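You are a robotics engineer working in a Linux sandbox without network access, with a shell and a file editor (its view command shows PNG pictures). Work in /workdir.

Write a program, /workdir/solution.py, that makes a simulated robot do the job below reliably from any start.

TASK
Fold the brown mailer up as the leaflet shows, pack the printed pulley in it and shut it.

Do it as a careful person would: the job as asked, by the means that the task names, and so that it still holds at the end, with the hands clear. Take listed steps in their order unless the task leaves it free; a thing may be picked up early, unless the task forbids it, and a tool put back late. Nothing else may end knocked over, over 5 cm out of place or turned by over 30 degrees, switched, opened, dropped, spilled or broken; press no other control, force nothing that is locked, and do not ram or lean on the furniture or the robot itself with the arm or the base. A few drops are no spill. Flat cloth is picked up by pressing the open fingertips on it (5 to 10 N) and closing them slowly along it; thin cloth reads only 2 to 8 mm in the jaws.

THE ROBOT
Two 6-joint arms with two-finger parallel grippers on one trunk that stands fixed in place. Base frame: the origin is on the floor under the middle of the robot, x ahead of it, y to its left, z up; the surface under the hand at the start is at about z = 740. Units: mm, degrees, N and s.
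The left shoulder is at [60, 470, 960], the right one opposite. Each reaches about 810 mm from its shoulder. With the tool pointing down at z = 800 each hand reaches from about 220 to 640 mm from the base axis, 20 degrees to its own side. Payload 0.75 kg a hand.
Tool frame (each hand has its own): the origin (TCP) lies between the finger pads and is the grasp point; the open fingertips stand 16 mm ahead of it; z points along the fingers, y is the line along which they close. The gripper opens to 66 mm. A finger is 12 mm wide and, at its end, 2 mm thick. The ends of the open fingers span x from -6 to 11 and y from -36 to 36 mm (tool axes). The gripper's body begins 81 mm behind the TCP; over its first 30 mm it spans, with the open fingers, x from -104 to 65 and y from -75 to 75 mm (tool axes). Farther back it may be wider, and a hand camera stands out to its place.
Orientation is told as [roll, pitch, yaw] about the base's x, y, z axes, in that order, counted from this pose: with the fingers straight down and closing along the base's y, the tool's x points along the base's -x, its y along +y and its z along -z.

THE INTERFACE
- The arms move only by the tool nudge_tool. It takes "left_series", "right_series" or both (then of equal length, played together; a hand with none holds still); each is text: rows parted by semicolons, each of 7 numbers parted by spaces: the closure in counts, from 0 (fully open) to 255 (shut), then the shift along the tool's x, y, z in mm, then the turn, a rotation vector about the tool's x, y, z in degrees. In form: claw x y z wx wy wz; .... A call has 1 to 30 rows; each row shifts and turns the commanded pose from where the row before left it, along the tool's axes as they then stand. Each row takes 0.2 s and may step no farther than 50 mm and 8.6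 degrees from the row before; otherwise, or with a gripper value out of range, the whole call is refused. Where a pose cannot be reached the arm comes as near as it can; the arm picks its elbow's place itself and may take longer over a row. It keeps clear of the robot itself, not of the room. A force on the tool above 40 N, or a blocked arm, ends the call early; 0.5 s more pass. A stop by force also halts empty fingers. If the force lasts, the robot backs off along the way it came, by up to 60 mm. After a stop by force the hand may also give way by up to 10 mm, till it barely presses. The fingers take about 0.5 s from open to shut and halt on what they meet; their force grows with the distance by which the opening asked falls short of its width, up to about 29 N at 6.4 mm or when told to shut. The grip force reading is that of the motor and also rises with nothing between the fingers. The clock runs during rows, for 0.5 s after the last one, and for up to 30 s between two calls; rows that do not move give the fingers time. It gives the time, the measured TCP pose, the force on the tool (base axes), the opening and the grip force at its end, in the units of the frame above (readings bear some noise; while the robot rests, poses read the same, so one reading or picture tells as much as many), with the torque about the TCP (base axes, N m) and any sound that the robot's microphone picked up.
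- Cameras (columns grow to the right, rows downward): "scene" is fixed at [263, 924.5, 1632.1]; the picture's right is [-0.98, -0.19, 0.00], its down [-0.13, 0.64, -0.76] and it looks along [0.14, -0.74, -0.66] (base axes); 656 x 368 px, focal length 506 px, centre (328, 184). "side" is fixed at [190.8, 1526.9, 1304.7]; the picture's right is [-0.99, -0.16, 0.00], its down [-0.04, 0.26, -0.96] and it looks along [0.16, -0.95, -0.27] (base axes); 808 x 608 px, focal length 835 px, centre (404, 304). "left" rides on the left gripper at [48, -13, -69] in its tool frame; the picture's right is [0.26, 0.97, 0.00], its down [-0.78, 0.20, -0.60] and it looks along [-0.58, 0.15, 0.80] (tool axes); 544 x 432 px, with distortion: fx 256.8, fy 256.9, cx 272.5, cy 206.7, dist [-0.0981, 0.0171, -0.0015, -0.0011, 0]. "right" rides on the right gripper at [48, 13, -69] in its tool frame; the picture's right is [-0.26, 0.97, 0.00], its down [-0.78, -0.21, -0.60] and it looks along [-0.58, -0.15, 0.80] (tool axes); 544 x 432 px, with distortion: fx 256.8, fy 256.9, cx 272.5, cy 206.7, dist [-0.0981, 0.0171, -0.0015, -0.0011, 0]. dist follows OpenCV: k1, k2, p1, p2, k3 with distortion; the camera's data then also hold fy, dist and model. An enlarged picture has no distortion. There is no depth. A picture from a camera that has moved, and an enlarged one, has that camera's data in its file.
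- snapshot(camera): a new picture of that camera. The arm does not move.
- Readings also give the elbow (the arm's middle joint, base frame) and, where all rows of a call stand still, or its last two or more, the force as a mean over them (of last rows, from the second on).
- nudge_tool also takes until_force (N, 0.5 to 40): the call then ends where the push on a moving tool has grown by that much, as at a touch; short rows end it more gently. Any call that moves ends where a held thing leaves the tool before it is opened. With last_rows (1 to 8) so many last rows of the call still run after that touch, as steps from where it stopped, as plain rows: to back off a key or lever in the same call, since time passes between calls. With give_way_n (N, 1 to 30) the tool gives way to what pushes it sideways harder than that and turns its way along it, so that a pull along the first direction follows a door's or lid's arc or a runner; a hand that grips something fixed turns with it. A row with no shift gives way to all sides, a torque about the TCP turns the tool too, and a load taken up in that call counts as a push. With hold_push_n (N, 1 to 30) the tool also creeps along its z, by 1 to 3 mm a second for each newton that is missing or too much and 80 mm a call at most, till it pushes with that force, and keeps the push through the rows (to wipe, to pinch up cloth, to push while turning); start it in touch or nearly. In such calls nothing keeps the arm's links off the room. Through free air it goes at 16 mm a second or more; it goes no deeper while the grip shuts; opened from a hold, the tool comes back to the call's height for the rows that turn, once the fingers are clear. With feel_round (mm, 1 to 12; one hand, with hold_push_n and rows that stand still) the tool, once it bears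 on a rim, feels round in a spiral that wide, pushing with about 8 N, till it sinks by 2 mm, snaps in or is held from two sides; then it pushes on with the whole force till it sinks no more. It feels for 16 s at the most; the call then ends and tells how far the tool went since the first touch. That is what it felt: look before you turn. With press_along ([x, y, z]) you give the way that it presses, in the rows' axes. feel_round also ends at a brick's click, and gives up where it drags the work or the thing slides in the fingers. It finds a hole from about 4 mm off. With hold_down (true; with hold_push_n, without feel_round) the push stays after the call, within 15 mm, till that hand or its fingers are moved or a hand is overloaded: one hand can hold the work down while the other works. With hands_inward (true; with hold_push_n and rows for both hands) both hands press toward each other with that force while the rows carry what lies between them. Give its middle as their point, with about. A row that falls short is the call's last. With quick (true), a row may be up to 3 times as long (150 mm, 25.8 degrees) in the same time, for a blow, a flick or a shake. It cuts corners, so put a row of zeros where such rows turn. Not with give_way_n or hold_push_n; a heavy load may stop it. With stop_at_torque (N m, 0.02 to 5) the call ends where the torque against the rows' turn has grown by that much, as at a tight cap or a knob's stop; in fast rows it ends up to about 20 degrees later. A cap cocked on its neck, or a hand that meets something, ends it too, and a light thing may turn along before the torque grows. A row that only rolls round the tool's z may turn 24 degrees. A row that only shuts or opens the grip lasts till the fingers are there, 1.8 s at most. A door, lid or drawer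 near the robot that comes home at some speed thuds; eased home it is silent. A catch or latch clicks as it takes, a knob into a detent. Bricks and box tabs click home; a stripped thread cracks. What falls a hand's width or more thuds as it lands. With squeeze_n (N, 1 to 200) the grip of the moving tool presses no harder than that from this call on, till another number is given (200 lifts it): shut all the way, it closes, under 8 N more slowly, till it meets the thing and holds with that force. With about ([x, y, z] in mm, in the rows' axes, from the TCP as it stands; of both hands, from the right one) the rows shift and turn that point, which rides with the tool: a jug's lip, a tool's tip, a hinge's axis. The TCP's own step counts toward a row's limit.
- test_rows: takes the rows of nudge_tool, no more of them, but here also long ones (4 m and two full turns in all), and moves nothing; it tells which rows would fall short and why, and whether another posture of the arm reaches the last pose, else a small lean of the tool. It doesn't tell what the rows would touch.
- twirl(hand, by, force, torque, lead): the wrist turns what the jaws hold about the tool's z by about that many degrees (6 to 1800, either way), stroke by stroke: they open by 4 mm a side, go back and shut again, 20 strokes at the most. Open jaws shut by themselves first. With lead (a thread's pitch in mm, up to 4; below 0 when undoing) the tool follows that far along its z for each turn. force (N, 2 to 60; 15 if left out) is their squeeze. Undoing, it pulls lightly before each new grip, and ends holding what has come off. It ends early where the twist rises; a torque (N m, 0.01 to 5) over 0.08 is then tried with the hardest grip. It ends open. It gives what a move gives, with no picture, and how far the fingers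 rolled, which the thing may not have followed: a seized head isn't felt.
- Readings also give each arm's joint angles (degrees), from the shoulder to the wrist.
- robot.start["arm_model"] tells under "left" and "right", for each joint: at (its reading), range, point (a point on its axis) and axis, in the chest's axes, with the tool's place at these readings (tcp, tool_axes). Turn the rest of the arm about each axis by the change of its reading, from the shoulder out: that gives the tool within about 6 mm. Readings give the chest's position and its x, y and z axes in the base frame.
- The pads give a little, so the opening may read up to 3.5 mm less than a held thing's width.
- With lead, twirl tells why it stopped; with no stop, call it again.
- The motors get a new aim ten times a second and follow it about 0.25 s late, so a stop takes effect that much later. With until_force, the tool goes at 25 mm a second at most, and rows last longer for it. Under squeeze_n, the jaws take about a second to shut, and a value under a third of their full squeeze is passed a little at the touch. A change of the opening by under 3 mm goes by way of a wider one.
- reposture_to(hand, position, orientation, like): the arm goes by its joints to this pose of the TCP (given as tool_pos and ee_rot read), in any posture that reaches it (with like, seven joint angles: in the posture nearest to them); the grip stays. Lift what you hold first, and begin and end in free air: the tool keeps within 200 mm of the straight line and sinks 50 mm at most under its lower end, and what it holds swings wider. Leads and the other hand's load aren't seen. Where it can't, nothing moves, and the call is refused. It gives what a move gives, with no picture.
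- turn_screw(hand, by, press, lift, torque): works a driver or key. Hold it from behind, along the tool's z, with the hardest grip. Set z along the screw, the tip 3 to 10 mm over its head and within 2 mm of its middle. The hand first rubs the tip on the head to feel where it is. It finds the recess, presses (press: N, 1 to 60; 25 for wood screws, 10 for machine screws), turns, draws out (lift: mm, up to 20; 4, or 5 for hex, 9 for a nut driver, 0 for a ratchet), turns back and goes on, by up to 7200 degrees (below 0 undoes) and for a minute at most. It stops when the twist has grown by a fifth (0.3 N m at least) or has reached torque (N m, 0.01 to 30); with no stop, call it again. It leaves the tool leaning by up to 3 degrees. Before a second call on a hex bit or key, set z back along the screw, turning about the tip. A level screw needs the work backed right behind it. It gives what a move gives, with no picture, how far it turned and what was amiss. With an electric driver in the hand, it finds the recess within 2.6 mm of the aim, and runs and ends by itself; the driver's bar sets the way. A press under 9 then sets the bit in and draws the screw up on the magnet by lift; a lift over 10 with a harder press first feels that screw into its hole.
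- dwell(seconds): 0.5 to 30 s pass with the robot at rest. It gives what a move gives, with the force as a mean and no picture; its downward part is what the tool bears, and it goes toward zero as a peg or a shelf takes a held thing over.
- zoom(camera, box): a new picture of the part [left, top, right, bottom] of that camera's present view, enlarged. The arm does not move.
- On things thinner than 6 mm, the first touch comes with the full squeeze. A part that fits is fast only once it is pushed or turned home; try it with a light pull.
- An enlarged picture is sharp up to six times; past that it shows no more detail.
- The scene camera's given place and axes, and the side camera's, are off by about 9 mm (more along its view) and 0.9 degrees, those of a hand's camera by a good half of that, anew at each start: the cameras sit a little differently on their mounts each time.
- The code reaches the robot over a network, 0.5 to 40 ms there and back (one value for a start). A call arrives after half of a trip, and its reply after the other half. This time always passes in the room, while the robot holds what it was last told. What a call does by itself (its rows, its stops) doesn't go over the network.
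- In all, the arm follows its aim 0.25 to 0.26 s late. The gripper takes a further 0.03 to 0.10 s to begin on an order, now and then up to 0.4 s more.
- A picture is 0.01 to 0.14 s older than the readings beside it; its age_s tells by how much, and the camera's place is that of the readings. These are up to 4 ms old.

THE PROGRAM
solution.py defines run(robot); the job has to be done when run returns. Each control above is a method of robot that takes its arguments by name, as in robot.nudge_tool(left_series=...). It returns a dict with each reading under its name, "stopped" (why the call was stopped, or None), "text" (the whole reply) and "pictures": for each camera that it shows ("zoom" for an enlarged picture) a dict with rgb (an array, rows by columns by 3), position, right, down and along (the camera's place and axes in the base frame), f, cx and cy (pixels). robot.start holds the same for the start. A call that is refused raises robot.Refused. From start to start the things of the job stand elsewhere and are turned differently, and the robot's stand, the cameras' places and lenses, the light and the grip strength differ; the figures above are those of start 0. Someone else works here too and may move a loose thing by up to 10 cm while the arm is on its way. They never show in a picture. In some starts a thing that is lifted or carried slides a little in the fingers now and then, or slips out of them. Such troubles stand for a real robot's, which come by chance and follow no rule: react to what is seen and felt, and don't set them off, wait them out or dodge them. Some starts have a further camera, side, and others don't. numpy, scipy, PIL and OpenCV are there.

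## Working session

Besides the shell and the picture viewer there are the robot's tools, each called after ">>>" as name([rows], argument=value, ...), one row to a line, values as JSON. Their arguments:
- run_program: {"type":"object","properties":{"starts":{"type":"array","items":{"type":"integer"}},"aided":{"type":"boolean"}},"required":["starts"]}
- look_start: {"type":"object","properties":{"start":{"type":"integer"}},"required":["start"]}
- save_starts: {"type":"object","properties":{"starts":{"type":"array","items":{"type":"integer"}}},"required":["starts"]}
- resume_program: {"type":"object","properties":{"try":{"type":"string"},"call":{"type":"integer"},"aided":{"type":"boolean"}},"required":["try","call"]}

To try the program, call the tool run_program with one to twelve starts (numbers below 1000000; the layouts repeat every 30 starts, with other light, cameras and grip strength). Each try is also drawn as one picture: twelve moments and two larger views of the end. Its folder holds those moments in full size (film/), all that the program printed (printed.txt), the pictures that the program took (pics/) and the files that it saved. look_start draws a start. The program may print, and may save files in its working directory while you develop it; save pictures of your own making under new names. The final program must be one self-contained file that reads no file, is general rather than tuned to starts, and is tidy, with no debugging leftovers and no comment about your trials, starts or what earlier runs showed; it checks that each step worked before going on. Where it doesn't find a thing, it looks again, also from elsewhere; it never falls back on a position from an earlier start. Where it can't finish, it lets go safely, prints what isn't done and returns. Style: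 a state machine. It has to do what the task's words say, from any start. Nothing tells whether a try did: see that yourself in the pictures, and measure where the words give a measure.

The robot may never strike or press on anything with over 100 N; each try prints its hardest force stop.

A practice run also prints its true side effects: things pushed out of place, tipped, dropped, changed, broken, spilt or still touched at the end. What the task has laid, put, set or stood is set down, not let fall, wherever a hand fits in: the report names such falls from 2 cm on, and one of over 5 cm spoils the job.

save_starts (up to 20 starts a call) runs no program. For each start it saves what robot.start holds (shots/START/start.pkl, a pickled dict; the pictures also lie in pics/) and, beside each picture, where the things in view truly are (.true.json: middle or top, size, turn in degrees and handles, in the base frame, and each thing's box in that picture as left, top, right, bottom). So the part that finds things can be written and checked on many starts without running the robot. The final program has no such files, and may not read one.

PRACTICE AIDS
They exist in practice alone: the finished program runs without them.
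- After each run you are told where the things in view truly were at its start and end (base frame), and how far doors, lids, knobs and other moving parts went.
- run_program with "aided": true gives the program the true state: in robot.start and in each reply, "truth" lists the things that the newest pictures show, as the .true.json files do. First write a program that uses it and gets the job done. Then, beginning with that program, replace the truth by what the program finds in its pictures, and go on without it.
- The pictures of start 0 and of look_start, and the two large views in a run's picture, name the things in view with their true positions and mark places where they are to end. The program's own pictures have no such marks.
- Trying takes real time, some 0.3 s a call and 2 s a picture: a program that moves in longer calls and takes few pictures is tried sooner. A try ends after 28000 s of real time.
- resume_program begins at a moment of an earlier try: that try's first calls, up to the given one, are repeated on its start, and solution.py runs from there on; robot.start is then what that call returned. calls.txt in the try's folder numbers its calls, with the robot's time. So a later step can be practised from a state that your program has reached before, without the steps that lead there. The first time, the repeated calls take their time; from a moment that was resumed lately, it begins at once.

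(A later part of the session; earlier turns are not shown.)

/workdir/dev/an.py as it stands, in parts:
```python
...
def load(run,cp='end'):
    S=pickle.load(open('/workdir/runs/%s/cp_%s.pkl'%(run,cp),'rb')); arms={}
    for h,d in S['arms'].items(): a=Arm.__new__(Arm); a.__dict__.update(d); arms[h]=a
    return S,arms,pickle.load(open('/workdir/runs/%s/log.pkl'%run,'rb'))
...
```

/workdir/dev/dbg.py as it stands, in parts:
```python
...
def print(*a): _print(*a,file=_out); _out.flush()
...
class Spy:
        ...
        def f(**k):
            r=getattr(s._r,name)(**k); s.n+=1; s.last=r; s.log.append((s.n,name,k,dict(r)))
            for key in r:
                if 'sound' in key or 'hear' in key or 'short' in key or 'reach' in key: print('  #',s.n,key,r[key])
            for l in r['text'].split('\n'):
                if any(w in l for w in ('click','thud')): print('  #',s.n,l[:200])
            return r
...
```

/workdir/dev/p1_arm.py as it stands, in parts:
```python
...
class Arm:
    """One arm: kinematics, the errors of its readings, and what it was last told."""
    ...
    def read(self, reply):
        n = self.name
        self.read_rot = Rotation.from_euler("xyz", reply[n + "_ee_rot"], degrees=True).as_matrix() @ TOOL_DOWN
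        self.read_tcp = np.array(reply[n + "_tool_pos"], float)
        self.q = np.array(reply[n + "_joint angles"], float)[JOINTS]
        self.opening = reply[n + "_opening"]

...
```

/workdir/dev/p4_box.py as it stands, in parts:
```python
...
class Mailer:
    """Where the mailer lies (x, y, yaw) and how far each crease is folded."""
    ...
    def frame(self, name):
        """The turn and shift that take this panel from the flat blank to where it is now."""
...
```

```bash
cd /workdir/dev; cat p1_arm.py; cat op4.py; cat e4.py; cat v.sh; cat x.sh; cat ../q.sh
```

```text
"""Folds the roll-end mailer as its leaflet shows, packs the pulley in it and shuts it.

The job is a state machine (class Job):

    begin -> survey -> plan -> choose -> act -> look -> choose -> ... -> end
    trouble in any state -> recover -> begin        too many troubles -> give_up

choose picks the first step that the pictures do not show as done, so a step that failed is done again.
Units are mm, degrees and N.
"""

import re
from collections import Counter
from contextlib import suppress

import cv2
import numpy as np
from scipy.ndimage import map_coordinates
from scipy.optimize import least_squares
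from scipy.spatial.transform import Rotation

# ---------------------------------------------------------------- geometry helpers

HANDS = ("left", "right")
SIDE = {"left": 1, "right": -1}
OTHER = {"left": "right", "right": "left"}
TABLE_Z = 740.0
UP = np.array([0.0, 0.0, 1.0])
TOOL_DOWN = np.diag([-1.0, 1.0, -1.0])


def vec(*values):
    return np.array(values, float)


def unit(v):
    return np.asarray(v, float) / np.linalg.norm(v)


def cosd(a):
    return np.cos(np.radians(a))


def sind(a):
    return np.sin(np.radians(a))


def cross(a, b):
    return a[..., [1, 2, 0]] * b[..., [2, 0, 1]] - a[..., [2, 0, 1]] * b[..., [1, 2, 0]]


def turn(rotvec):
    """Rotation matrix of a rotation vector in degrees."""
    w = np.radians(np.asarray(rotvec, float))
    angle = np.sqrt(w @ w)
    if angle < 1e-12:
        return np.eye(3)
    x, y, z = w / angle
    k = np.array([[0, -z, y], [z, 0, -x], [-y, x, 0]])
    return np.eye(3) + np.sin(angle) * k + (1 - np.cos(angle)) * k @ k


def turned(matrices, vectors):
    return (matrices @ vectors[..., None])[..., 0]


def turn_of(matrix):
    return np.degrees(Rotation.from_matrix(matrix).as_rotvec())


def nearest_rotation(matrix):
    return Rotation.from_matrix(matrix).as_matrix()


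def tool_axes(z, x=None, y=None):
    """Tool orientation with the fingers along z and its x (or y) as near as can be to the given one."""
    z = unit(z)
    if x is None:
        x = cross(np.asarray(y, float), z)
    x = np.asarray(x, float)
    x = unit(x - z * (x @ z))
    return np.column_stack([x, cross(z, x), z])


# ---------------------------------------------------------------- arms

TIP = vec(4.0, 0.0, 15.5)                       # middle of the fingertips, tool frame
WRIST_TO_TIP = vec(4.0, 0.0, 215.5)
REACH = 585.0                                   # from the shoulder to the wrist, with a margin
JOINTS = [0, 1, 3, 4, 5, 6]                     # the third reading is no real joint
STIFFNESS = vec(43, 265, 227, 78, 37, 10.4)     # N m per radian
FRICTION_LAG = vec(0.30, 0.60, 0.50, 0.15, 0.17, 0.35)   # degrees
SAG = vec(0, 0.125, 0.125, 0.6, 0.8, 0)         # degrees per N m of the arm's own weight
LINK_MASS = vec(0.8, 0.8, 0.3, 0.4, 0.7)
# Spread of the unknowns: joint zeros, shift and tilt of the arm's foot, flex under its weight.
ERROR_SPREAD = vec(1, 1, 1, 3, 3, 4, 4, 4, 2, 0.4, 0.4, 0.1, 0.001, 0.08, 0.15, 0.4, 0.4, 0.001)


def claw_for(opening):
    return int(round(np.clip(255 * (1 - opening / 66), 0, 255)))


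class Arm:
    """One arm: kinematics, the errors of its readings, and what it was last told."""

    def __init__(self, name, start):
        model = start["arm_model"][name]
        chest = vec(0, 0, round(start["chest position"][2]))
        self.name = name
        self.zero = np.array(model["at"])[JOINTS]
        self.limits = np.array(model["range"])[JOINTS]
        self.points = np.array(model["point"])[JOINTS] + chest
        self.axes = np.array([unit(a) for a in np.array(model["axis"])[JOINTS]])
        self.tool = nearest_rotation(np.array(model["tool_axes"]).T)
        self.tip = np.array(model["tcp"]) + chest + self.tool @ TIP
        self.shoulder = self.points[1]
        self.errors = np.zeros(len(ERROR_SPREAD))
        self.mount, self.mount_share = None, 0
        self.q = self.zero.copy()
        self.read(start)
        self.claw = claw_for(self.opening)
        self.adopt_reading()
        self.trim = np.zeros(6)

    def chain(self, q):
        """Fingertip, tool axes, joint places and joint axes at these joint angles."""
        rot, shift, points, axes = np.eye(3), np.zeros(3), [], []
        for point, axis, angle in zip(self.points, self.axes, q - self.zero):
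            points.append(rot @ point + shift)
            axes.append(rot @ axis)
            rot = rot @ turn(axis * angle)
            shift = points[-1] - rot @ point
        return rot @ self.tip + shift, rot @ self.tool, np.array(points), np.array(axes)

    @staticmethod
    def weight_torque(tip, rot, points, axes):
        centres = np.vstack([(points[1:5] + points[2:6]) / 2, tip - rot @ vec(14, 0, 115)])
        carried = np.triu(np.ones((6, 5)), -1) * LINK_MASS
        lever = carried @ centres - carried.sum(1)[:, None] * points
        return 9.81e-3 * (cross(lever, -UP) * axes).sum(1)

    def true_pose(self, q, errors=None):
        """Where fingertip and tool really are when the joints read q."""
        e = self.errors if errors is None else errors
        tip, rot = self.chain(q + e[:6] + e[12:] * self.weight_torque(*self.chain(q)))[:2]
        tilt = turn(e[9:12])
        return self.shoulder + tilt @ (tip - self.shoulder) + e[6:9], tilt @ rot

    def learn(self, errors):
        self.errors = errors
        self.aim = self.true_pose(self.aim_q)

    def camera_pose(self, q, errors=None):
        tip, rot = self.true_pose(q, errors)
        return tip + rot @ (self.mount[0] - TIP), rot @ self.mount[1]

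    def solve(self, tip, rot, q, pose_of=None):
        """Joint readings near q that give this pose, and how far short they fall (mm)."""
        pose_of = pose_of or self.true_pose
        for _ in range(40):
            at, axes_at = pose_of(q)[:2]
            miss = np.r_[tip - at, 200 * np.radians(turn_of(rot @ axes_at.T))]
            if np.linalg.norm(miss) < 0.03:
                break
            at, _, points, axes = self.chain(q)
            jac = np.r_[cross(axes, at - points).T, 200 * axes.T]
            step = np.degrees(np.linalg.solve(jac.T @ jac + 20 * np.eye(6), jac.T @ miss))
            q = np.clip(q + step * min(1, 15 / np.abs(step).max()), *self.limits.T)
        return q, np.linalg.norm(miss)

    def stretch(self, tip, rot):
        """How far the arm has to reach; below the shoulder it does not get as far."""
        wrist = tip - rot @ WRIST_TO_TIP - self.shoulder
        return np.linalg.norm(wrist) + 0.25 * max(-wrist[2], 0)

    def within_reach(self, tip, rot):
        """These tool axes, leaned toward the shoulder as far as the arm needs to reach tip."""
        for _ in range(80):
            if self.stretch(tip, rot) < REACH:
                break
            rot = turn(unit(cross(rot[:, 2], tip - self.shoulder))) @ rot
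        return rot

    def way_round(self, start, goal):
        """Poses on the straight line between two poses, the wrist turning within its limits."""
        q0 = self.solve(start.tip, self.within_reach(start.tip, start.rot), self.aim_q)[0]
        rot = self.within_reach(goal.tip, goal.rot)
        found = [self.solve(goal.tip, rot, np.r_[q0[:3], 0, 60, roll]) for roll in (-110, 0, 110)]
        q1 = min(found, key=lambda f: f[1] + (f[0][4] < 0))[0]
        count = int(np.abs(q1 - q0)[3:].max() // 30) + 1
        return [Pose(start.tip + (goal.tip - start.tip) * f, self.true_pose(q0 + (q1 - q0) * f)[1], goal.opening)
                for f in np.arange(1, count) / count] + [goal]

    def read(self, reply):
        n = self.name
        self.read_rot = Rotation.from_euler("xyz", reply[n + "_ee_rot"], degrees=True).as_matrix() @ TOOL_DOWN
        self.read_tcp = np.array(reply[n + "_tool_pos"], float)
        self.q = np.array(reply[n + "_joint angles"], float)[JOINTS]
        self.opening = reply[n + "_opening"]

    def adopt_reading(self):
        """After a stop the robot takes the measured pose as its command."""
        at, axes_at = self.chain(self.q - SAG * self.weight_torque(*self.chain(self.q)))[:2]
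        self.command = (at - axes_at @ TIP, axes_at)
        self.aim_q = self.q.copy()
        self.aim = self.true_pose(self.q)
        self.slack = np.zeros(6)
        self.push = np.zeros(3)

    @property
    def pose(self):
        return self.true_pose(self.q)

    @property
    def felt(self):
        """The force that the fingertip exerts, from how far the soft joints lag behind their aim."""
        at, _, points, axes = self.chain(self.q)
        levers = cross(axes, at - points)
        give = levers.T @ (levers / STIFFNESS[:, None]) / 1000 + 0.5 * np.eye(3)
        return self.push + np.linalg.solve(give, self.aim[0] - self.pose[0])

    def row_to(self, tip, rot, claw, push):
        """The row that brings the fingertip to this pose, pushing with this force (N)."""
        q, _ = self.solve(tip, rot, self.aim_q)
        self.slack = np.clip(self.slack + (q - self.aim_q) / 0.08, -1, 1)
        at, axes_at, points, axes = self.chain(q)
        torque = cross(axes, at - points) @ push / 1000
        lead = (FRICTION_LAG * self.slack - SAG * self.weight_torque(at, axes_at, points, axes)
                + np.degrees(torque / STIFFNESS) + self.trim)
        at, axes_at = self.chain(np.clip(q + lead, *(self.limits + vec(0.5, -0.5)).T))[:2]
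        tcp = at - axes_at @ TIP
        last_tcp, last_rot = self.command
        step = np.round(np.r_[last_rot.T @ (tcp - last_tcp), turn_of(last_rot.T @ axes_at)], 3)
        step[3:] *= min(1, 8.55 / (np.linalg.norm(step[3:]) + 1e-9))
        self.command = (tcp, last_rot @ turn(step[3:]))
        self.aim, self.aim_q, self.claw, self.push = (tip, rot), q, claw, push
        return "%d " % claw + " ".join("%.3f" % s for s in step)


class Trouble(Exception):
    """A step did not go as planned."""


class Pose:
    """Aim for a hand: fingertip, tool axes, opening (mm) and push (N); None keeps what it was."""

    def __init__(self, tip=None, rot=None, opening=None, push=None):
        self.tip, self.rot, self.opening, self.push = tip, rot, opening, push


class Body:
    """Moves both hands through fingertip poses in the room's true coordinates."""

    def __init__(self, robot):
        self.robot = robot
        self.arms = {h: Arm(h, robot.start) for h in HANDS}
        self.reply, self.clicks = robot.start, 0

    def take(self, reply):
        self.reply = reply
        self.clicks += str(reply.get("heard")).count("click")
        for arm in self.arms.values():
            arm.read(reply)

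    def reposture(self, hand, tcp, rot, **options):
        """Takes a hand by its joints to this pose, as the robot itself reads it."""
        angles = Rotation.from_matrix(rot @ TOOL_DOWN).as_euler("xyz", degrees=True)
        self.take(self.robot.reposture_to(hand=hand, position=tcp.tolist(), orientation=angles.tolist(), **options))
        arm = self.arms[hand]
        arm.adopt_reading()
        if not self.reply["stopped"]:
            arm.command = (tcp, rot)

    def anchor(self):
        """A stop leaves the commanded poses only roughly known, so they are set anew where the hands are."""
        for hand, arm in self.arms.items():
            arm.adopt_reading()
            with suppress(self.robot.Refused):
                self.reposture(hand, *arm.command, like=self.reply[hand + "_joint angles"]); note('anchored', hand, self.reply["stopped"])

    def move(self, ways, step=25.0, rest=0, **options):
        """Plays each hand's poses, leg by leg together."""
        ways = {h: w if isinstance(w, list) else [w] for h, w in ways.items()}
        rows = {h: [] for h in ways}
        last = {h: (*self.arms[h].aim, self.arms[h].claw, self.arms[h].push) for h in ways}
        for leg in range(max(map(len, ways.values()))):
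            goal, count = {}, 1
            for h, way in ways.items():
                p = way[leg] if leg < len(way) else Pose()
                wanted = (p.tip, p.rot, None if p.opening is None else claw_for(p.opening), p.push)
                tip, rot, claw, push = (old if new is None else new for old, new in zip(last[h], wanted))
                goal[h] = (tip, self.arms[h].within_reach(tip, rot), claw, push)
                count = max(count, np.linalg.norm(goal[h][0] - last[h][0]) / step,
                            np.linalg.norm(turn_of(last[h][1].T @ goal[h][1])) / 7.5,
                            np.linalg.norm(goal[h][3] - last[h][3]) / 6)
            count = int(np.ceil(count))
            for h in ways:
                (tip0, rot0, _, push0), (tip1, rot1, claw, push1) = last[h], goal[h]
                swing = turn_of(rot0.T @ rot1)
                rows[h] += [(tip0 + (tip1 - tip0) * f, rot0 @ turn(swing * f), claw, push0 + (push1 - push0) * f)
                            for f in np.arange(1, count + 1) / count]
            last = goal
        self.play({h: r + r[-1:] * rest for h, r in rows.items()}, options)

    def play(self, rows, options):
        """Sends the rows. A jolt on a hand that only bears down is no reason to give up."""
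        count = max(map(len, rows.values()))
        bearing = {h: rows.get(h, [(*arm.aim, arm.claw, arm.push)] * count)
                   for h, arm in self.arms.items() if arm.push[2] < -10}
        first = jolts = 0
        while first < count:
            series = {h + "_series": "; ".join(self.arms[h].row_to(*row) for row in r[first:first + 30])
                      for h, r in rows.items()}
            self.take(self.robot.nudge_tool(**series, **options))
            stop, short = self.reply["stopped"], [key for key in self.reply if "out of reach" in key]
            if short and not stop:
                raise Trouble(short[0])
            if not stop:
                first += 30
                continue
            self.anchor()
            where, jolts = re.search(r"row (\d+) \((\w+) hand", stop), jolts + 1
            note('STOP', stop[:60])
            harmless = where and (self.arms[where[2]].opening > 1 if "left the tool" in stop else where[2] in bearing)
            if not harmless or jolts > 2:
                raise Trouble(stop)
            first, rows = min(first + int(where[1]), count) - 1, {**rows, **bearing}
            if any(np.linalg.norm(r[first][0] - self.arms[h].pose[0]) > 30 for h, r in rows.items()):
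                raise Trouble(stop)
            rows = {h: [(*r[first][:3], r[first][3] * f) for f in (0.25, 0.5, 0.75)] + r[first:]
                    for h, r in rows.items()}
            first, count, bearing = 0, count - first + 3, {h: rows[h] for h in bearing}

    def lower(self, hand, z):
        """Lowers the hand till it bears on something, to this height at most."""
        with suppress(Trouble):
            self.move({hand: Pose(vec(*self.arms[hand].aim[0][:2], z))}, 4, until_force=8)

    def settle(self, hand, tolerance=0.7):
        """In free air, trims the command till the fingertip rests on its aim."""
        arm = self.arms[hand]
        for _ in range(4):
            if np.linalg.norm(arm.aim[0] - arm.pose[0]) < tolerance:
                break
            miss = arm.aim_q - arm.q
            overshot = miss * arm.slack < 0
            arm.trim = np.clip(arm.trim + np.clip(miss, -0.3, 0.3) * np.where(overshot, 0.3, 0.8), -0.6, 0.6)
            arm.slack = np.where(np.abs(miss) > 0.07, np.sign(miss), arm.slack)
            self.move({hand: Pose()})
import sys,glob,re,pickle
for d in sorted(sum([glob.glob('/workdir/runs/%s*'%a) for a in sys.argv[1:]],[])):
    t=open(d+'/out.txt').read(); t=t[max(t.find('STEP shut the lid'),0):]; log={n:r for n,_,_,r in pickle.load(open(d+'/log.pkl','rb'))}; o=[]; x0=None
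    for l in t.split('\n'):
        m=re.match(r'   f\[.*?#(\d+) . \[.*?\] lag \[(.*?)\]',l)
        if m:
            T={t['name']:t for t in log[int(m[1])].get('truth',[])}; g=lambda k:T.get('brown mailer '+k,{}).get('now',-1); x=T.get('brown mailer',{}).get('centre',[0])[0]; x0=x0 or x
            lag=[float(v) for v in m[2].split()]
            if g('lid')>40 or not T: o.append('%.0f,%.0f'%(g('lid'),g('tuck flap'))+('[%d]'%(x-x0) if abs(x-x0)>2 else '')+('(%.0f %.0f %.0f)'%tuple(lag) if max(map(abs,lag))>5 else ''))
        elif l[:4] in('LOOK','STOP'): o.append('\n    '+l[:70])
    print(d[-8:],' '.join(o))
def exp():
    global rep,note
    O=[]; X=[]
    h=leading_hand(J.places[1])
    def F(t='',_=None):
        T={t['name']:t for t in spy.last.get('truth',[])}; g=lambda k:T.get('brown mailer '+k,{}).get('now',-1)
        m=T.get('brown mailer',{}); x=vec(*m.get('centre',[0,0])[:2],m.get('yaw',0)); X.append(x)
        O.append('%.0f,%.0f:%.1f/%.0f'%(g('lid'),g('tuck flap'),spy.last[h+'_opening'],spy.last[h+'_finger_force'])+('[%d %d %d]'%tuple(x-X[0]) if abs(x-X[0]).max()>1 else ''))
    rep=F; note=lambda *a: O.append('!') if a[0]=='STOP' else None
    try: J.tuck_in(h)
    finally: print(' '.join(O),J.latched)
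cd /workdir/dev; (cat e4.py; echo "$1") > e5.py; sh x.sh e5.py ../runs/${2:-060_start50011/cp_439}.pkl
cd /workdir/dev; python3 mk.py p1_arm.py p4_box.py p2_cal.py p3_see.py p5_job.py p6_run.py dbg.py "$@"
# usage: q.sh RUNPREFIX
cd /workdir
for d in runs/$1_*; do echo "${d#runs/}: stops $(grep -c ^STOP $d/out.txt) pinches $(grep -c ' half #' $d/out.txt) edges $(grep -c ' released #' $d/out.txt) looks $(grep -c ^LOOK $d/out.txt) |" $(grep ^STEP $d/out.txt | cut -c6- | sort | uniq -c | awk '$1>1') "|" $(grep -E '^(FAIL|Not done|Trouble|.*Error)' $d/out.txt | cut -c1-100) $(grep -c '^The mailer' $d/out.txt); done
```

```bash
cd /workdir/dev; cat dbg.py; cat fin.py; sed -n '/def tuck_in/,$p' old/v60/p5_job.py
```

```text
import pickle, base64, time
np.set_printoptions(suppress=True,linewidth=200,formatter={'float_kind':lambda x:'%.0f'%x if abs(x)>3 else '%.1f'%x})
AB={'front wall':'F','back wall':'B','lid':'lid','tuck flap':'flap','left front ear':'lfe','right front ear':'rfe','left back ear':'lbe','right back ear':'rbe','left outer wall':'lo','left wall top':'lt','left inner wall':'li','right outer wall':'ro','right wall top':'rt','right inner wall':'ri','left lid wing':'lw','right lid wing':'rw'}
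_out=open('out.txt','w')
_print=print; QUIET=False
def print(*a): _print(*a,file=_out); _out.flush()
SHOWN={}
def angles_of(T):
    A={k:T['brown mailer '+k]['now'] for k in AB if 'brown mailer '+k in T}; m=T.get('brown mailer')
    for wall,e in (('front',-1),('back',1)):
        for sd in ('left','right'):
            t=T.get('brown mailer %s %s ear'%(sd,wall))
            if t and m and wall+' wall' not in A:
                d=turn([0,0,-m['yaw']-90])@np.array(t['axis'])*e*SIDE[sd]; A[wall+' wall']=np.degrees(np.arctan2(d[2],e*d[0]))
    return A
class Spy:
    def __init__(s,robot,n=0): s._r=robot; s.start=robot.start; s.Refused=robot.Refused; s.n=n; s.log=[]; s.last=robot.start
    def __getattr__(s,name):
        def f(**k):
            r=getattr(s._r,name)(**k); s.n+=1; s.last=r; s.log.append((s.n,name,k,dict(r)))
            for key in r:
                if 'sound' in key or 'hear' in key or 'short' in key or 'reach' in key: print('  #',s.n,key,r[key])
            for l in r['text'].split('\n'):
                if any(w in l for w in ('click','thud')): print('  #',s.n,l[:200])
            return r
        return f
    def truth(s):
        T={t['name']:t for t in s.last.get('truth',[])}; m=T.get('brown mailer')
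        o='' if not m else 'box %d,%d,%d t%d '%(*m['centre'][:2],m['yaw']+90,m['tilt'])
        if o==SHOWN.get('o'): o=''
        else: SHOWN['o']=o
        A=angles_of(T)
        return o+' '.join('%s=%.0f'%(AB[k],a) for k,a in A.items() if abs(a-SHOWN.get(k,0))>1.5 and not SHOWN.update({k:a}))
        return o+' '.join('%s=%g'%(a,T['brown mailer '+k]['now']) for k,a in AB.items() if 'brown mailer '+k in T and abs(T['brown mailer '+k]['now'])>0.4)
    def zoom_at(s,cam,p,size):
        c=s.cams[cam]; d=np.array(p)-c['position']; z=d@c['along']
        x=c['cx']+c['f']*(d@c['right'])/z; y=c['cy']+c['f']*(d@c['down'])/z; H,W=c['shape'][:2]
        h=min(H/2,c['f']*size/z/2); w=h*W/H; x=np.clip(x,w,W-w); y=np.clip(y,h,H-h)
        return s.zoom(camera=cam,box=[int(x-w),int(y-h),int(x+w),int(y+h)])
def note(*a): print(*a)
def cp(name=None):
    if J.box is None: return
    pickle.dump(dict(n=spy.n,cams=spy.cams,arms={h:a.__dict__ for h,a in body.arms.items()},place=J.box.place,angles=J.box.angles,off=OFF,
        job={k:v for k,v in J.__dict__.items() if k not in('body','arms','box','robot','groups','views','step','choose')}),open('cp_%s.pkl'%(name or spy.n),'wb'))
OFF=np.zeros(3); KEPT=[]; LOOKS=[]
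def state_key(r): return tuple(np.ravel([[p['position'],100*np.array(p['along'])] for p in r['pictures'].values()])[:6].tolist())
def setup(robot):
    global body,spy,S,L,R,J,OFF
    S=pickle.loads(base64.b64decode(STATE)) if 'STATE' in globals() else None
    if 'STATES' in globals(): S=pickle.loads(base64.b64decode(STATES[min(STATES,key=lambda c:np.abs(np.array(c)-state_key(robot.start)).sum())]))
    spy=Spy(robot,S['n'] if S else 0)
    if S is None:
        spy.cams={k:{**{a:b for a,b in c.items() if a!='rgb'},'shape':c['rgb'].shape} for k,c in robot.start['pictures'].items()}
        J=Job(spy); body=J.body
    else:
        body=Body.__new__(Body); body.clicks=0; body.robot=spy; body.reply=robot.start; body.arms={}; spy.cams=S['cams']; OFF=S['off']
        for h,d in S['arms'].items(): a=Arm.__new__(Arm); a.__dict__.update(d); body.arms[h]=a
        J=Job.__new__(Job); Hands.__init__(J,body); J.__dict__.update(S['job'],robot=spy,groups=[],views=[],box=Mailer(S['place'],S['angles']))
    L,R=body.arms['left'],body.arms['right']
def loc(p): return J.box.axes.T@(p-J.box.at(0,0,0))
def rep(t='',h=None):
    print('  ',t,'#%d'%spy.n,*['%s %s lag %s'%(k[0].upper(),loc(a.pose[0]),J.box.axes.T@(a.aim[0]-a.pose[0])) for k,a in body.arms.items() if h in(None,k)],spy.truth())
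def fine(t,h):
    T={t['name']:t for t in spy.last.get('truth',[])}; a=body.arms[h]
    print('  ',t,'#%d'%spy.n,loc(a.pose[0]),'o',a.opening,'Fz %.0f'%spy.last[h+'_wrist_force'][2],[T.get('brown mailer %s %s'%(h,k),{}).get('now') for k in('outer wall','wall top','inner wall')],T.get('brown mailer',{}).get('centre'))
def dump(name,x): pickle.dump(x,open(name+'.pkl','wb'))
def keep(job,cam,v): KEPT.append(dict(n=spy.n,cam=cam,q=v.q,pos=v.pos,rot=v.rot))
def true_box(k=3):
    T={t['name']:t for e in spy.log[-k:] for t in e[3].get('truth',[])}; m=T.get('brown mailer')
    if not m: return None
    A={k.replace(' wall top',' top').replace(' wall','').replace('lid wing','wing').replace('tuck ',''):a for k,a in angles_of(T).items()}
    return vec(*m['centre'][:2],m['yaw']+90),A,m['tilt']
SHORT={k.replace(' wall top',' top').replace(' wall','').replace('lid wing','wing').replace('tuck ',''):v for k,v in AB.items()}
def show(place,A): return '(%.1f %.1f %.1f) '%tuple(place)+' '.join('%s=%.0f'%(v,A[k]) for k,v in SHORT.items() if abs(A.get(k,0))>1.5)
LASTA={}
def looked(job,box,share):
    global OFF
    t=true_box(); o=''
    if t:
        if 'learnt' in job.done and box.angles['front']<8: OFF=(box.place-t[0])*vec(1,1,0)
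        o='| err %s '%(box.place-t[0]-OFF)+' '.join('%s=%.0f!%.0f'%(SHORT[k],box.angles[k],a) for k,a in t[1].items() if abs(a-box.angles[k])>(4 if k in('front','back','lid','flap') else 20))
    LOOKS.append(dict(n=spy.n,prior=(job.box.place,job.box.angles),true=t or (box.place,box.angles,0),off=OFF,doubts=job.doubts))
    print('LOOK #%d %.2f (%.0f %.0f %.0f)'%(spy.n,share,*box.place),' '.join('%s=%.0f'%(v,box.angles[k]) for k,v in SHORT.items() if k in job.doubts or abs(box.angles[k]-LASTA.get(k,0))>9),o); LASTA.update(box.angles)
def pic(size=330,z=50):
    if J.box:
        for c in J.fixed: spy.zoom_at(c,J.box.at(0,0,z),size)
def run(robot):
    setup(robot)
    try: exp()
    except Exception:
        import traceback; print('FAIL',traceback.format_exc()[-430:])
    finally: pic(250); dump('log',spy.log); dump('views',(KEPT,LOOKS)); cp("end")
import re,ast,sys
DBG='rep|fine|note|keep|dump|looked|cp'
src=''.join(open('/workdir/dev/'+f).read() for f in 'p1_arm.py p4_box.py p2_cal.py p3_see.py p5_job.py p6_run.py'.split())
out=[]
for l in src.split('\n'):
    if re.match(r'\s*(%s)\('%DBG,l): continue
    out.append(re.sub(r'; (%s)\(.*$'%DBG,'',l).rstrip())
s=re.sub(r'\n{4,}','\n\n\n','\n'.join(out)).strip('\n')+'\n'
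s=re.sub(r'\n+\n# -----------',r'\n\n\n# -----------',s)
tree=ast.parse(s)
# crude lint: undefined and unused names
import builtins
top={n.id for t in tree.body if isinstance(t,ast.Assign) for x in t.targets for n in ast.walk(x) if isinstance(n,ast.Name)}|{t.name for t in tree.body if isinstance(t,(ast.FunctionDef,ast.ClassDef))}|{a.asname or a.name for t in tree.body if isinstance(t,(ast.Import,ast.ImportFrom)) for a in t.names}
loads={n.id for n in ast.walk(tree) if isinstance(n,ast.Name) and isinstance(n.ctx,ast.Load)}
attrs={n.attr for n in ast.walk(tree) if isinstance(n,ast.Attribute) and isinstance(n.ctx,ast.Load)}
print('unused top',top-loads-{'run'})
print('unused attrs',{n.attr for n in ast.walk(tree) if isinstance(n,ast.Attribute) and isinstance(n.ctx,ast.Store)}-attrs)
fns=[f for t in tree.body for f in ([t] if isinstance(t,ast.FunctionDef) else t.body if isinstance(t,ast.ClassDef) else []) if isinstance(f,ast.FunctionDef)]
print('unused methods',{f.name for f in fns}-attrs-loads-{'run','__init__'})
for f in fns:
    st={n.id for n in ast.walk(f) if isinstance(n,ast.Name) and isinstance(n.ctx,ast.Store)}|{a.arg for a in ast.walk(f) if isinstance(a,ast.arg)}|{g.name for g in ast.walk(f) if isinstance(g,(ast.FunctionDef,ast.ExceptHandler)) and g is not f}
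    ld={n.id for n in ast.walk(f) if isinstance(n,ast.Name) and isinstance(n.ctx,ast.Load)}
    if st-ld-{'_','self'}: print(f.name,'unused',st-ld-{'_','self'})
    if ld-st-top-set(dir(builtins)): print(f.name,'UNDEFINED',ld-st-top-set(dir(builtins)))
for i,l in enumerate(s.split('\n')):
    if len(l)>120: print(i+1,len(l),l.strip()[:150])
open(sys.argv[1] if len(sys.argv)>1 else '/workdir/dev/final.py','w').write(s); print(s.count('\n'),'lines')
    def tuck_in(self, hand):
        """Swings the lid down with its flap bent in behind the front wall, and presses it shut."""
        box, s = self.box.folded({"back": 88}), SIDE[hand]
        ahead, opening = box.axes[:, 0], 47

        def leaning(lean):
            return box.tool(lean, s * np.interp(lean, [-10, 20], [14, 28]), (0, -s))

        def astride(lid, flap, gap=0):
            """One finger on the flap and the other on the lid."""
            lean = 92 - lid - np.degrees(np.arcsin(32 * sind(flap) / opening))
            u = np.interp(lid, [58, 70], [245, 240])
            point = box.folded({"lid": lid, "flap": flap}).at(u, -s * 38, -gap, "flap")
            return finger_at(point, leaning(np.clip(lean, -14, 20)), -ahead, opening)

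        def on_lid(lid, u, gap=0):
            return finger_at(box.folded({"lid": lid}).at(u, -s * 38, -gap, "lid"), leaning(-14), ahead, opening)

        lid, flap = self.box.angles["lid"] + self.box.angles["back"] - 88, self.box.angles["flap"]
        self.hold_rim(OTHER[hand])
        self.travel({hand: astride(lid, flap, 10) if lid < 66 else on_lid(lid, 186, 15)})
        self.body.settle(hand, 1.0)
        if lid < 66:
            way = ((0, 0), (12, 78), (14, 93), (17, 103), (22, 108), (28, 110),
                   (35, 111), (42, 112), (49, 112), (55, 112), (58, 112))
            self.follow(hand, [astride(max(a, lid + 5), max(b, flap + 5)) for a, b in way]); rep('before')
            self.follow(hand, [astride(64, 110), astride(70, 104), on_lid(73, 176)]); rep('in')
        self.follow(hand, [on_lid(a, 186) for a in (77, 82, 87, 90, 92, 93)])
        self.body.robot.dwell(seconds=10)
        if self.arms[hand].pose[0][2] < on_lid(87, 186).tip[2]:
            self.latched.add("lid")
        self.press(hand, on_lid(91, 186, 40), 8); rep('shut')
        self.leave_rim(OTHER[hand])
        self.box = box.folded({"lid": 90, "flap": 90})
```

```bash
cd /workdir/dev; sed -i "s/if g('lid')>40 or not T: o.append/if 1: o.append/" op4.py; python3 op4.py 074; ls /workdir/runs | tail -22
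```

```text
tart1020 11,57(-3 1 -6) 16,76 19,90 21,96 22,99(0 2 -6) 23,106 33,115 41,118 51,124 58,124 61,123 67,117(2 -2 6) 70,115 73,102(-6 -3 2) 80,98 81,97 84,95 89,90 91,88 91,88 
    LOOK #542 0.99 (379 -17 -7) lid=95 flap=90 | err [1.1 1.5 -0.1] lid=95
start121 14,60 16,75 19,87 23,95 29,98 32,104 45,101 52,101 61,102 67,102 70,99 75,97 78,96 78,96(-11 -6 2) 78,96(-11 -8 -1) 84,93 91,88 95,84 96,83 96,83 
    LOOK #496 0.99 (388 -11 -2) lid=100 flap=92 | err [1.4 1.1 0.6] 
start124 12,59 15,80 18,88 19,96 26,102 26,106 33,112 41,114 51,116 59,116 61,115 66,112 69,110 70,106(-8 -3 0) 76,100(-9 -8 4) 80,98 84,95 88,91 90,90 91,88 
    LOOK #489 1.00 (375 -13 -5) lid=94 flap=90 | err [0.7 0.3 0.4] 
start127 12,62 15,77 17,89 20,97 23,99 26,100(-3 1 -8) 50,84(11 4 0) 62,80(13 5 5) 
    LOOK #539 0.99 (366 -24 -3) lid=28 flap=56 | err [0.1 -0.9 0.8]  34,60 38,67 38,76 38,85 38,100 38,105 40,113 48,118 56,119 63,118 66,118 70,117 73,115 72,110(-12 -4 0) 76,98(-7 -4 -0) 80,97 87,92(6 2 1) 90,90 93,86 94,86 
    LOOK #577 0.98 (366 -23 -3) lid=96 flap=93 | err [-0.2 0.4 1.2] 
start134 10,55(-2 -1 -7) 15,78 16,91 18,100 20,101 20,102(-3 0 -9) 33,112 42,112 50,114 57,114 60,114 67,112(4 1 6) 69,110 69,103(-7 -4 0) 75,101(-7 -9 3) 79,99 84,95 86,93 91,88 91,88 
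    LOOK #443 1.00 (387 -15 -7) lid=95 flap=90 | err [-0.0 0.4 -0.7] lid=9
start135 9,62 14,78 17,88 20,95 21,98 26,98(-4 1 -9) 49,81(9 4 -1) 62,74(12 5 6) 
    LOOK #463 1.00 (357 -35 -5) lid=29 flap=54 | err [0.5 0.3 -0.1]  36,56 40,61 41,72 42,79 41,88 42,93 44,99 51,102 59,105 64,104 69,104 73,104 77,103 77,96(-9 -6 2) 77,96(-16 -9 -0) 
    LOOK #493 1.00 (356 -35 -6) lid=77 flap=102 | err [-1.1 -0.0 -0.7] fla 
    LOOK #496 1.00 (356 -35 -6) lid=77 flap=99 | err [-0.7 -0.3 -0.7]  77,96 85,92 90,88 95,84 96,83 96,83 
    LOOK #520 0.99 (357 -34 -6) lid=98 flap=93 | err [-0.3 0.5 -0.5] F=93!
start138 10,55(-3 0 -7) 15,80 17,89 19,97 21,100(-1 2 -6) 24,106(1 1 -6) 33,113 43,117 53,120 60,121 63,121 69,116(3 -0 6) 71,114 71,103(-6 -4 -0) 77,100(-6 -5 2) 81,98 85,94 89,91 91,88 91,88 
    LOOK #511 0.99 (374 -19 -8) lid=92 flap=90 | err [0.3 0.7 0.4] 
_start98 10,58(-1 -0 -7) 16,80 15,91 18,100 21,112 21,111(-3 1 -7) 32,114(-1 1 -6) 42,116 52,119 60,119 63,119 69,116 71,114 71,102(-6 -5 0) 77,100(-5 -7 2) 80,98 84,95 88,91 91,88 91,88 
    LOOK #523 1.00 (371 -44 -13) lid=92 flap=90 | err [0.8 -0.5 0.5] 
065_start50011
066_start50011
067_start50011
068_start1020
068_start124
068_start126
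068_start127
068_start135
068_start98
069_start50011
070_start50011
071_start50011
072_start50011
073_start50011
074_start1020
074_start121
074_start124
074_start127
074_start134
074_start135
074_start138
074_start98
```

```bash
cd /workdir/dev; cat > op5.py <<'EOF'
import sys,glob,re,pickle
exec(''.join(open('/workdir/dev/'+f).read() for f in 'p1_arm.py p4_box.py'.split()))
np.set_printoptions(suppress=True,linewidth=200,formatter={'float_kind':lambda x:'%.0f'%x})
for d in sorted(sum([glob.glob('/workdir/runs/%s*'%a) for a in sys.argv[2:]],[])):
    t=open(d+'/out.txt').read(); t=t[max(t.find('STEP shut the lid'),0):]; log={n:r for n,_,_,r in pickle.load(open(d+'/log.pkl','rb'))}
    ns=[int(m) for m in re.findall(r'   f\[.*?#(\d+)',t)]
    cps=[int(re.findall(r'cp_(\d+)',f)[0]) for f in glob.glob(d+'/cp_[0-9]*.pkl')]; cps=[c for c in cps if c<ns[0]]
    S=pickle.load(open(d+'/cp_%s.pkl'%(max(cps) if cps else 'end'),'rb')); print(d[-12:],S['place'],{k:round(S['angles'][k]) for k in('back','lid','flap')})
    k=0; back=88
    for l in t.split('\n'):
        m=re.match(r'   f\[(.*?)\] #(\d+) (.) \[.*?\] lag \[(.*?)\]',l)
        if not m: continue
        k+=1
        if k>int(sys.argv[1]): break
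        h={'L':'left','R':'right'}[m[3]]; a=Arm.__new__(Arm); a.__dict__.update(S['arms'][h]); r=log[int(m[2])]; a.read(r)
        T={t['name']:t for t in r.get('truth',[])}; g=lambda k,df=-1:T.get('brown mailer '+k,{}).get('now',df)
        back=g('back wall',back); b=Mailer(S['place'],{**S['angles'],'back':back,'lid':g('lid'),'flap':g('tuck flap')})
        tip,rot=a.pose; y=rot[:,1]*np.sign(rot[:,1]@b.axes[:,0]); o=[]
        for sg,pn in((-1,'flap'),(1,'lid')):
            R,sh=b.frame(pn); cs=[R.T@(tip+sg*y*(a.opening/2+e)+rot[:,0]*c-sh) for c in(-6,6) for e in(0,2)]
            o.append(max(cs,key=lambda c:c[2]))
        print('  #%s %s B%.0f %.0f,%.0f F%s L%s f[%s] lag[%s] Fr%s'%(m[2],m[3],back,g('lid'),g('tuck flap'),o[0],o[1],m[1],m[4],np.array(r[h+'_wrist_force'])))
EOF
python3 op5.py 9 074_start135 074_start127 074_start121 074_start98 074_start1020
```

```text
74_start1020 [379 -17 -7] {'back': 86, 'lid': 6, 'flap': 51}
  #517 L B86 11,57 F[254 -36 -1] L[211 3 -13] f[-0.6 0.2 -1.2] lag[-3 0.8 -6] Fr[-4 6 1]
  #518 L B86 16,76 F[251 -35 -2] L[195 2 -6] f[-0.6 0.4 -2.2] lag[0.2 1.6 -2.8] Fr[7 -7 3]
  #519 L B86 19,90 F[251 -35 -1] L[182 3 -2] f[-0.2 0.4 -2.0] lag[2.6 1.3 0.6] Fr[6 -9 2]
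  #520 L B86 21,96 F[251 -35 -1] L[176 2 -1] f[-0.1 0.5 -2.7] lag[0.9 1.6 -1.8] Fr[7 -8 3]
  #521 L B87 22,99 F[243 -44 -1] L[174 2 -0] f[0.2 0.3 -5] lag[0.2 2.0 -6] Fr[2 -3 4]
  #522 L B91 23,106 F[240 -43 -1] L[167 3 -0] f[0.6 -0.1 -8] lag[-0.5 0.8 -5] Fr[3 -5 6]
  #523 L B92 33,115 F[236 -41 -0] L[161 5 -0] f[0.9 -0.8 -9] lag[-1.1 -0.9 -3] Fr[4 -7 7]
  #524 L B92 41,118 F[235 -41 -0] L[160 6 -1] f[1.3 -1.5 -10] lag[-0.5 -0.8 -2.2] Fr[4 -6 8]
  #525 L B92 51,124 F[235 -42 -0] L[158 6 -0] f[1.0 -1.3 -9] lag[-0.2 -0.6 1.9] Fr[4 -6 5]
074_start121 [387 -13 -3] {'back': 87, 'lid': 6, 'flap': 48}
  #471 L B86 14,60 F[248 -33 -1] L[203 5 -15] f[-0.3 0.3 0.7] lag[-0.3 -1.0 2.0] Fr[-5 5 2]
  #472 L B86 16,75 F[248 -34 -1] L[194 4 -10] f[-0.7 0.5 -0.2] lag[-2.6 -0.0 -2.7] Fr[8 -6 3]
  #473 L B86 19,87 F[246 -34 -1] L[184 4 -7] f[-0.8 0.4 -1.4] lag[-1.5 0.1 -3.0] Fr[6 -5 3]
  #474 L B86 23,95 F[238 -43 -1] L[176 3 -5] f[-0.5 0.1 -2.2] lag[1.0 0.6 -1.8] Fr[6 -5 5]
  #475 L B86 29,98 F[238 -43 -0] L[170 3 -1] f[0.2 -0.5 -3] lag[2.5 0.5 -1.4] Fr[5 -6 4]
  #476 L B86 32,104 F[238 -43 -0] L[166 2 -0] f[-0.3 -0.0 -4] lag[-2.5 1.3 -4] Fr[5 -4 6]
  #477 L B86 45,101 F[230 -44 -1] L[166 2 -0] f[0.3 -0.2 -6] lag[2.3 2.0 -3] Fr[4 -6 6]
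  #478 L B86 52,101 F[230 -44 -0] L[166 3 0] f[0.8 -0.2 -7] lag[2.8 2.1 -1.7] Fr[3 -4 6]
  #479 L B86 61,102 F[228 -43 1] L[165 4 -1] f[1.1 -0.1 -6] lag[2.7 1.5 0.4] Fr[3 -5 4]
074_start127 [365 -25 -4] {'back': 86, 'lid': 6, 'flap': 50}
  #527 L B85 12,62 F[253 -33 1] L[206 5 -10] f[-0.4 0.3 -0.8] lag[-0.4 -1.0 -0.2] Fr[3 -3 2]
  #528 L B85 15,77 F[254 -33 0] L[194 5 -4] f[-0.3 -0.1 -1.9] lag[-1.5 -0.7 -2.8] Fr[6 -6 2]
  #529 L B85 17,89 F[254 -33 1] L[183 5 -1] f[-0.1 -0.5 -2.5] lag[-0.5 -0.7 -1.2] Fr[7 -6 1]
  #530 L B85 20,97 F[254 -34 -1] L[177 4 0] f[0.0 -0.7 -4] lag[-0.3 0.4 -2.6] Fr[5 -5 3]
  #531 L B85 23,99 F[246 -43 -0] L[172 3 2] f[0.1 -0.9 -5] lag[-1.3 0.6 -4] Fr[5 -4 5]
  #532 L B86 26,100 F[244 -43 -0] L[170 3 2] f[0.1 -1.4 -9] lag[-3 0.8 -8] Fr[5 -4 7]
  #533 L B87 50,84 F[227 -46 -1] L[169 0 1] f[1.9 -1.9 -9] lag[11 4 0.1] Fr[1 -3 4]
  #534 L B87 62,80 F[223 -47 -1] L[169 -0 1] f[3 -1.3 -7] lag[13 5 5] Fr[-1 -5 5]
  #552 L B87 34,60 F[250 -34 -0] L[189 4 1] f[-0.4 0.7 0.8] lag[-1.1 1.3 -1.5] Fr[4 -7 0]
074_start135 [357 -35 -5] {'back': 86, 'lid': 4, 'flap': 51}
  #451 L B86 9,62 F[252 -33 0] L[207 6 -13] f[0.1 -0.5 -0.5] lag[-0.9 -1.6 -0.4] Fr[3 -2 2]
  #452 L B86 14,78 F[251 -33 0] L[194 6 -6] f[-0.3 -0.5 -1.3] lag[-4 -1.3 -2.3] Fr[8 -8 2]
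  #453 L B86 17,88 F[252 -33 1] L[184 5 -3] f[0.0 -1.0 -2.3] lag[-0.1 -0.4 -2.0] Fr[2 -1 0]
  #454 L B86 20,95 F[252 -34 1] L[176 4 -1] f[0.4 -1.5 -3] lag[1.0 -0.1 -1.4] Fr[6 -6 2]
  #455 L B86 21,98 F[244 -42 1] L[172 4 0] f[0.4 -1.8 -5] lag[-2.6 -0.0 -5] Fr[7 -5 5]
  #456 L B86 26,98 F[242 -43 1] L[171 3 0] f[0.2 -2.1 -9] lag[-4 0.7 -9] Fr[5 -3 9]
  #457 L B86 49,81 F[228 -46 1] L[169 0 1] f[1.7 -2.5 -10] lag[9 4 -1.2] Fr[2 -2 7]
  #458 L B86 62,74 F[223 -47 1] L[168 -0 1] f[2.6 -1.5 -7] lag[12 5 6] Fr[1 -5 6]
  #474 L B86 36,56 F[249 -33 -0] L[190 5 0] f[-0.3 0.1 0.2] lag[-1.6 -0.8 -1.0] Fr[6 -8 0]
/074_start98 [373 -42 -13] {'back': 86, 'lid': 3, 'flap': 52}
  #498 L B85 10,58 F[254 -35 -2] L[214 4 -15] f[0.0 -0.2 -1.9] lag[-1.2 -0.4 -7] Fr[-4 6 -0]
  #499 L B87 16,80 F[251 -34 -2] L[192 4 -5] f[1.7 -1.4 -2.6] lag[5 0.1 -0.2] Fr[-4 5 2]
  #500 L B87 15,91 F[250 -35 -3] L[186 3 -5] f[1.6 -1.4 -4] lag[-1.1 1.3 -5] Fr[-6 8 3]
  #501 L B88 18,100 F[250 -35 -2] L[177 3 -4] f[1.8 -1.4 -6] lag[0.4 1.4 -3] Fr[-2 4 4]
  #502 L B89 21,112 F[243 -43 -2] L[167 3 -1] f[1.2 -0.7 -5] lag[-0.7 1.2 0.2] Fr[4 -5 5]
  #503 L B91 21,111 F[242 -43 -2] L[167 2 -1] f[0.9 -0.5 -8] lag[-2.7 1.4 -7] Fr[5 -7 5]
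  #504 L B92 32,114 F[235 -43 -2] L[163 3 -1] f[1.1 -0.8 -10] lag[-0.8 1.3 -6] Fr[4 -7 8]
  #505 L B92 42,116 F[232 -44 -2] L[163 3 -1] f[1.9 -1.2 -12] lag[1.9 2.0 -4] Fr[4 -6 9]
  #506 L B92 52,119 F[232 -43 -0] L[161 5 -2] f[1.8 -1.0 -10] lag[1.2 0.9 -0.5] Fr[4 -9 5]
```

```bash
cd /workdir/dev; python3 op5.py 40 074_start121 074_start1020 | awk 'NR==1||NR==22||(NR>=11&&NR<22)||NR>=32'; python3 op5.py 40 074_start135 | tail -12; grep -h "^LOOK" ../runs/074_start121/out.txt | cut -c1-150; grep -o "B=[0-9]*" ../runs/074_start121/out.txt | tr '\n' ' '
```

```text
74_start1020 [379 -17 -7] {'back': 86, 'lid': 6, 'flap': 51}
  #526 L B92 58,124 F[234 -41 -0] L[159 7 -1] f[0.9 -1.2 -8] lag[0.1 -0.9 2.0] Fr[4 -7 4]
  #527 L B92 61,123 F[234 -42 -0] L[160 6 -1] f[0.9 -1.2 -7] lag[0.4 -0.6 1.7] Fr[5 -7 3]
  #528 L B92 67,117 F[234 -41 -1] L[163 7 -1] f[1.1 -1.2 -5] lag[2.4 -1.9 6] Fr[5 -8 1]
  #529 L B92 70,115 F[233 -41 -1] L[164 7 -1] f[1.2 -1.6 -5] lag[-0.2 -1.7 1.2] Fr[4 -7 2]
  #530 L B92 73,102 F[229 -40 -1] L[169 8 -1] f[-0.4 -0.8 -3] lag[-6 -3 2.4] Fr[4 -6 1]
  #531 L B91 80,98 F[220 -42 -17] L[184 6 -2] f[-0.8 -0.5 -0.8] lag[0.1 -1.9 5] Fr[4 -6 0]
  #532 L B91 81,97 F[215 -45 -21] L[188 3 -2] f[-0.3 -0.6 -1.5] lag[2.2 1.6 -1.1] Fr[-3 6 2]
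  #533 L B91 84,95 F[211 -47 -21] L[188 1 -2] f[0.0 -0.4 -2.8] lag[1.7 2.9 -3] Fr[-0 -0 5]
  #534 L B91 89,90 F[208 -46 -21] L[188 2 -2] f[0.3 -0.2 -3.0] lag[2.2 2.1 -0.6] Fr[-1 -0 4]
  #535 L B91 91,88 F[208 -45 -21] L[188 3 -2] f[0.6 -0.1 -3] lag[1.8 1.1 -0.2] Fr[-0 -2 5]
  #536 L B91 91,88 F[208 -45 -21] L[188 3 -2] f[1.1 -0.5 -4] lag[1.8 1.1 -1.6] Fr[-4 4 6]
074_start121 [387 -13 -3] {'back': 87, 'lid': 6, 'flap': 48}
  #480 L B86 67,102 F[228 -43 0] L[166 5 -1] f[1.4 0.0 -6] lag[3 1.2 1.2] Fr[2 -5 3]
  #481 L B86 70,99 F[228 -43 -0] L[167 4 -1] f[2.1 0.0 -5] lag[4 1.2 1.9] Fr[-1 -4 4]
  #482 L B86 75,97 F[230 -41 1] L[168 7 -1] f[2.5 -0.1 -4] lag[4 -1.1 5] Fr[-0 -8 3]
  #483 L B86 78,96 F[231 -41 1] L[169 7 -0] f[2.4 0.0 -2.1] lag[0.4 -1.3 3] Fr[-0 -7 1]
  #484 L B86 78,96 F[230 -38 1] L[169 11 -1] f[0.3 0.5 -0.5] lag[-11 -6 2.2] Fr[3 -8 -1]
  #485 L B86 78,96 F[228 -35 -11] L[180 13 -0] f[-0.6 -1.1 -1.5] lag[-11 -8 -1.3] Fr[5 -6 1]
  #486 L B86 84,93 F[221 -41 -20] L[188 8 -0] f[-0.4 -2.2 -2.5] lag[-2.8 -3 -1.0] Fr[-2 6 2]
  #487 L B86 91,88 F[214 -48 -28] L[194 0 -0] f[-0.4 -1.0 -1.9] lag[4 4 0.3] Fr[1 -1 4]
  #488 L B86 95,84 F[213 -46 -29] L[195 2 -0] f[-0.1 -0.2 -0.4] lag[5 2.5 2.6] Fr[0 -0 2]
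  #489 L B86 96,83 F[213 -46 -29] L[195 2 -0] f[0.4 0.2 0.2] lag[5 2.2 1.4] Fr[0 -3 2]
  #490 L B86 96,83 F[212 -45 -26] L[192 3 -0] f[0.6 0.3 0.3] lag[1.6 0.9 0.2] Fr[0 -2 3]
  #483 L B86 64,104 F[230 -43 -0] L[166 6 0] f[4 -1.1 -10] lag[3 0.3 0.2] Fr[-2 -7 3]
  #484 L B86 69,104 F[230 -42 0] L[166 7 0] f[5 -1.6 -9] lag[3 -0.5 1.9] Fr[-4 -2 7]
  #485 L B86 73,104 F[230 -42 0] L[167 7 -2] f[5 -1.7 -8] lag[2.1 -0.7 2.9] Fr[-3 -5 3]
  #486 L B86 77,103 F[231 -41 0] L[167 8 -0] f[5 -1.7 -6] lag[-1.2 -2.2 3] Fr[-1 -8 0]
  #487 L B86 77,96 F[231 -38 -0] L[170 11 0] f[3.0 -1.5 -5] lag[-9 -6 2.5] Fr[0 -8 1]
  #488 L B86 77,96 F[229 -35 -5] L[175 14 -0] f[0.8 -2.0 -5] lag[-16 -9 -0.5] Fr[4 -7 1]
  #509 L B86 77,96 F[228 -44 -22] L[191 4 1] f[-0.3 -0.1 -2.8] lag[-0.8 0.5 -5] Fr[1 -1 4]
  #510 L B86 85,92 F[220 -45 -24] L[192 3 -0] f[-0.3 -0.0 -3] lag[0.3 1.1 -1.6] Fr[-3 7 3]
  #511 L B86 90,88 F[214 -45 -24] L[191 3 -1] f[-0.7 0.6 -3] lag[-0.6 1.3 -0.3] Fr[0 -2 4]
  #512 L B86 95,84 F[213 -42 -26] L[192 6 -0] f[-0.6 0.5 -1.7] lag[0.7 -2.0 4] Fr[-0 0 3]
  #513 L B86 96,83 F[213 -42 -26] L[192 7 0] f[-0.2 -0.2 -1.4] lag[0.8 -2.0 1.6] Fr[-0 1 3]
  #514 L B86 96,83 F[212 -45 -24] L[191 4 -0] f[-0.6 0.2 -1.1] lag[-0.9 0.4 0.2] Fr[0 -1 2]
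LOOK #40 1.00 (374 -15 -3)  | err [3 1.1 0.7] 
LOOK #51 1.00 (368 -17 -3)  | err [3.0 0.6 0.7] 
LOOK #60 0.99 (368 -17 -3)  | err [0.0 0.0 0.8] 
LOOK #104 1.00 (368 -17 -2) F=18 lfe=9 | err [0.2 0.4 0.6] 
LOOK #124 0.99 (373 -15 -5) F=84 | err [-0.1 -0.3 0.4] 
LOOK #192 0.96 (376 -13 -3) B=85 lid=4 lbe=-3 rbe=-13 | err [0.1 0.2 0.9] 
LOOK #223 0.98 (381 -14 -2) rfe=85 rbe=82 | err [0.1 0.3 0.9] 
LOOK #254 0.99 (385 -14 -3) lfe=85 lbe=82 | err [0.6 -0.7 0.4] 
LOOK #267 0.98 (387 -14 -3)  | err [0.6 -0.5 1.0] 
LOOK #323 0.98 (386 -10 -3) lo=89 lt=99 li=88 | err [1.4 -0.2 0.3] 
LOOK #379 0.98 (382 -11 -3) ro=89 rt=96 ri=91 | err [1.0 -0.1 0.3] 
LOOK #397 0.98 (383 -14 -3) rw=94 | err [0.8 0.1 0.4] 
LOOK #419 0.98 (384 -14 -2) lw=96 | err [0.5 0.4 0.5] 
LOOK #438 0.98 (384 -14 -2)  | err [1.0 0.4 0.5] 
LOOK #461 1.00 (387 -13 -3) flap=48 | err [1.6 0.4 0.4] 
LOOK #496 0.99 (388 -11 -2) lid=100 flap=92 | err [1.4 1.1 0.6] 
B=42 B=7 B=46 B=80 B=43 B=135 B=139 B=142 B=86 B=85 B=84 B=81 B=93 B=89 B=87 B=85 B=83 B=86 B=87 
```

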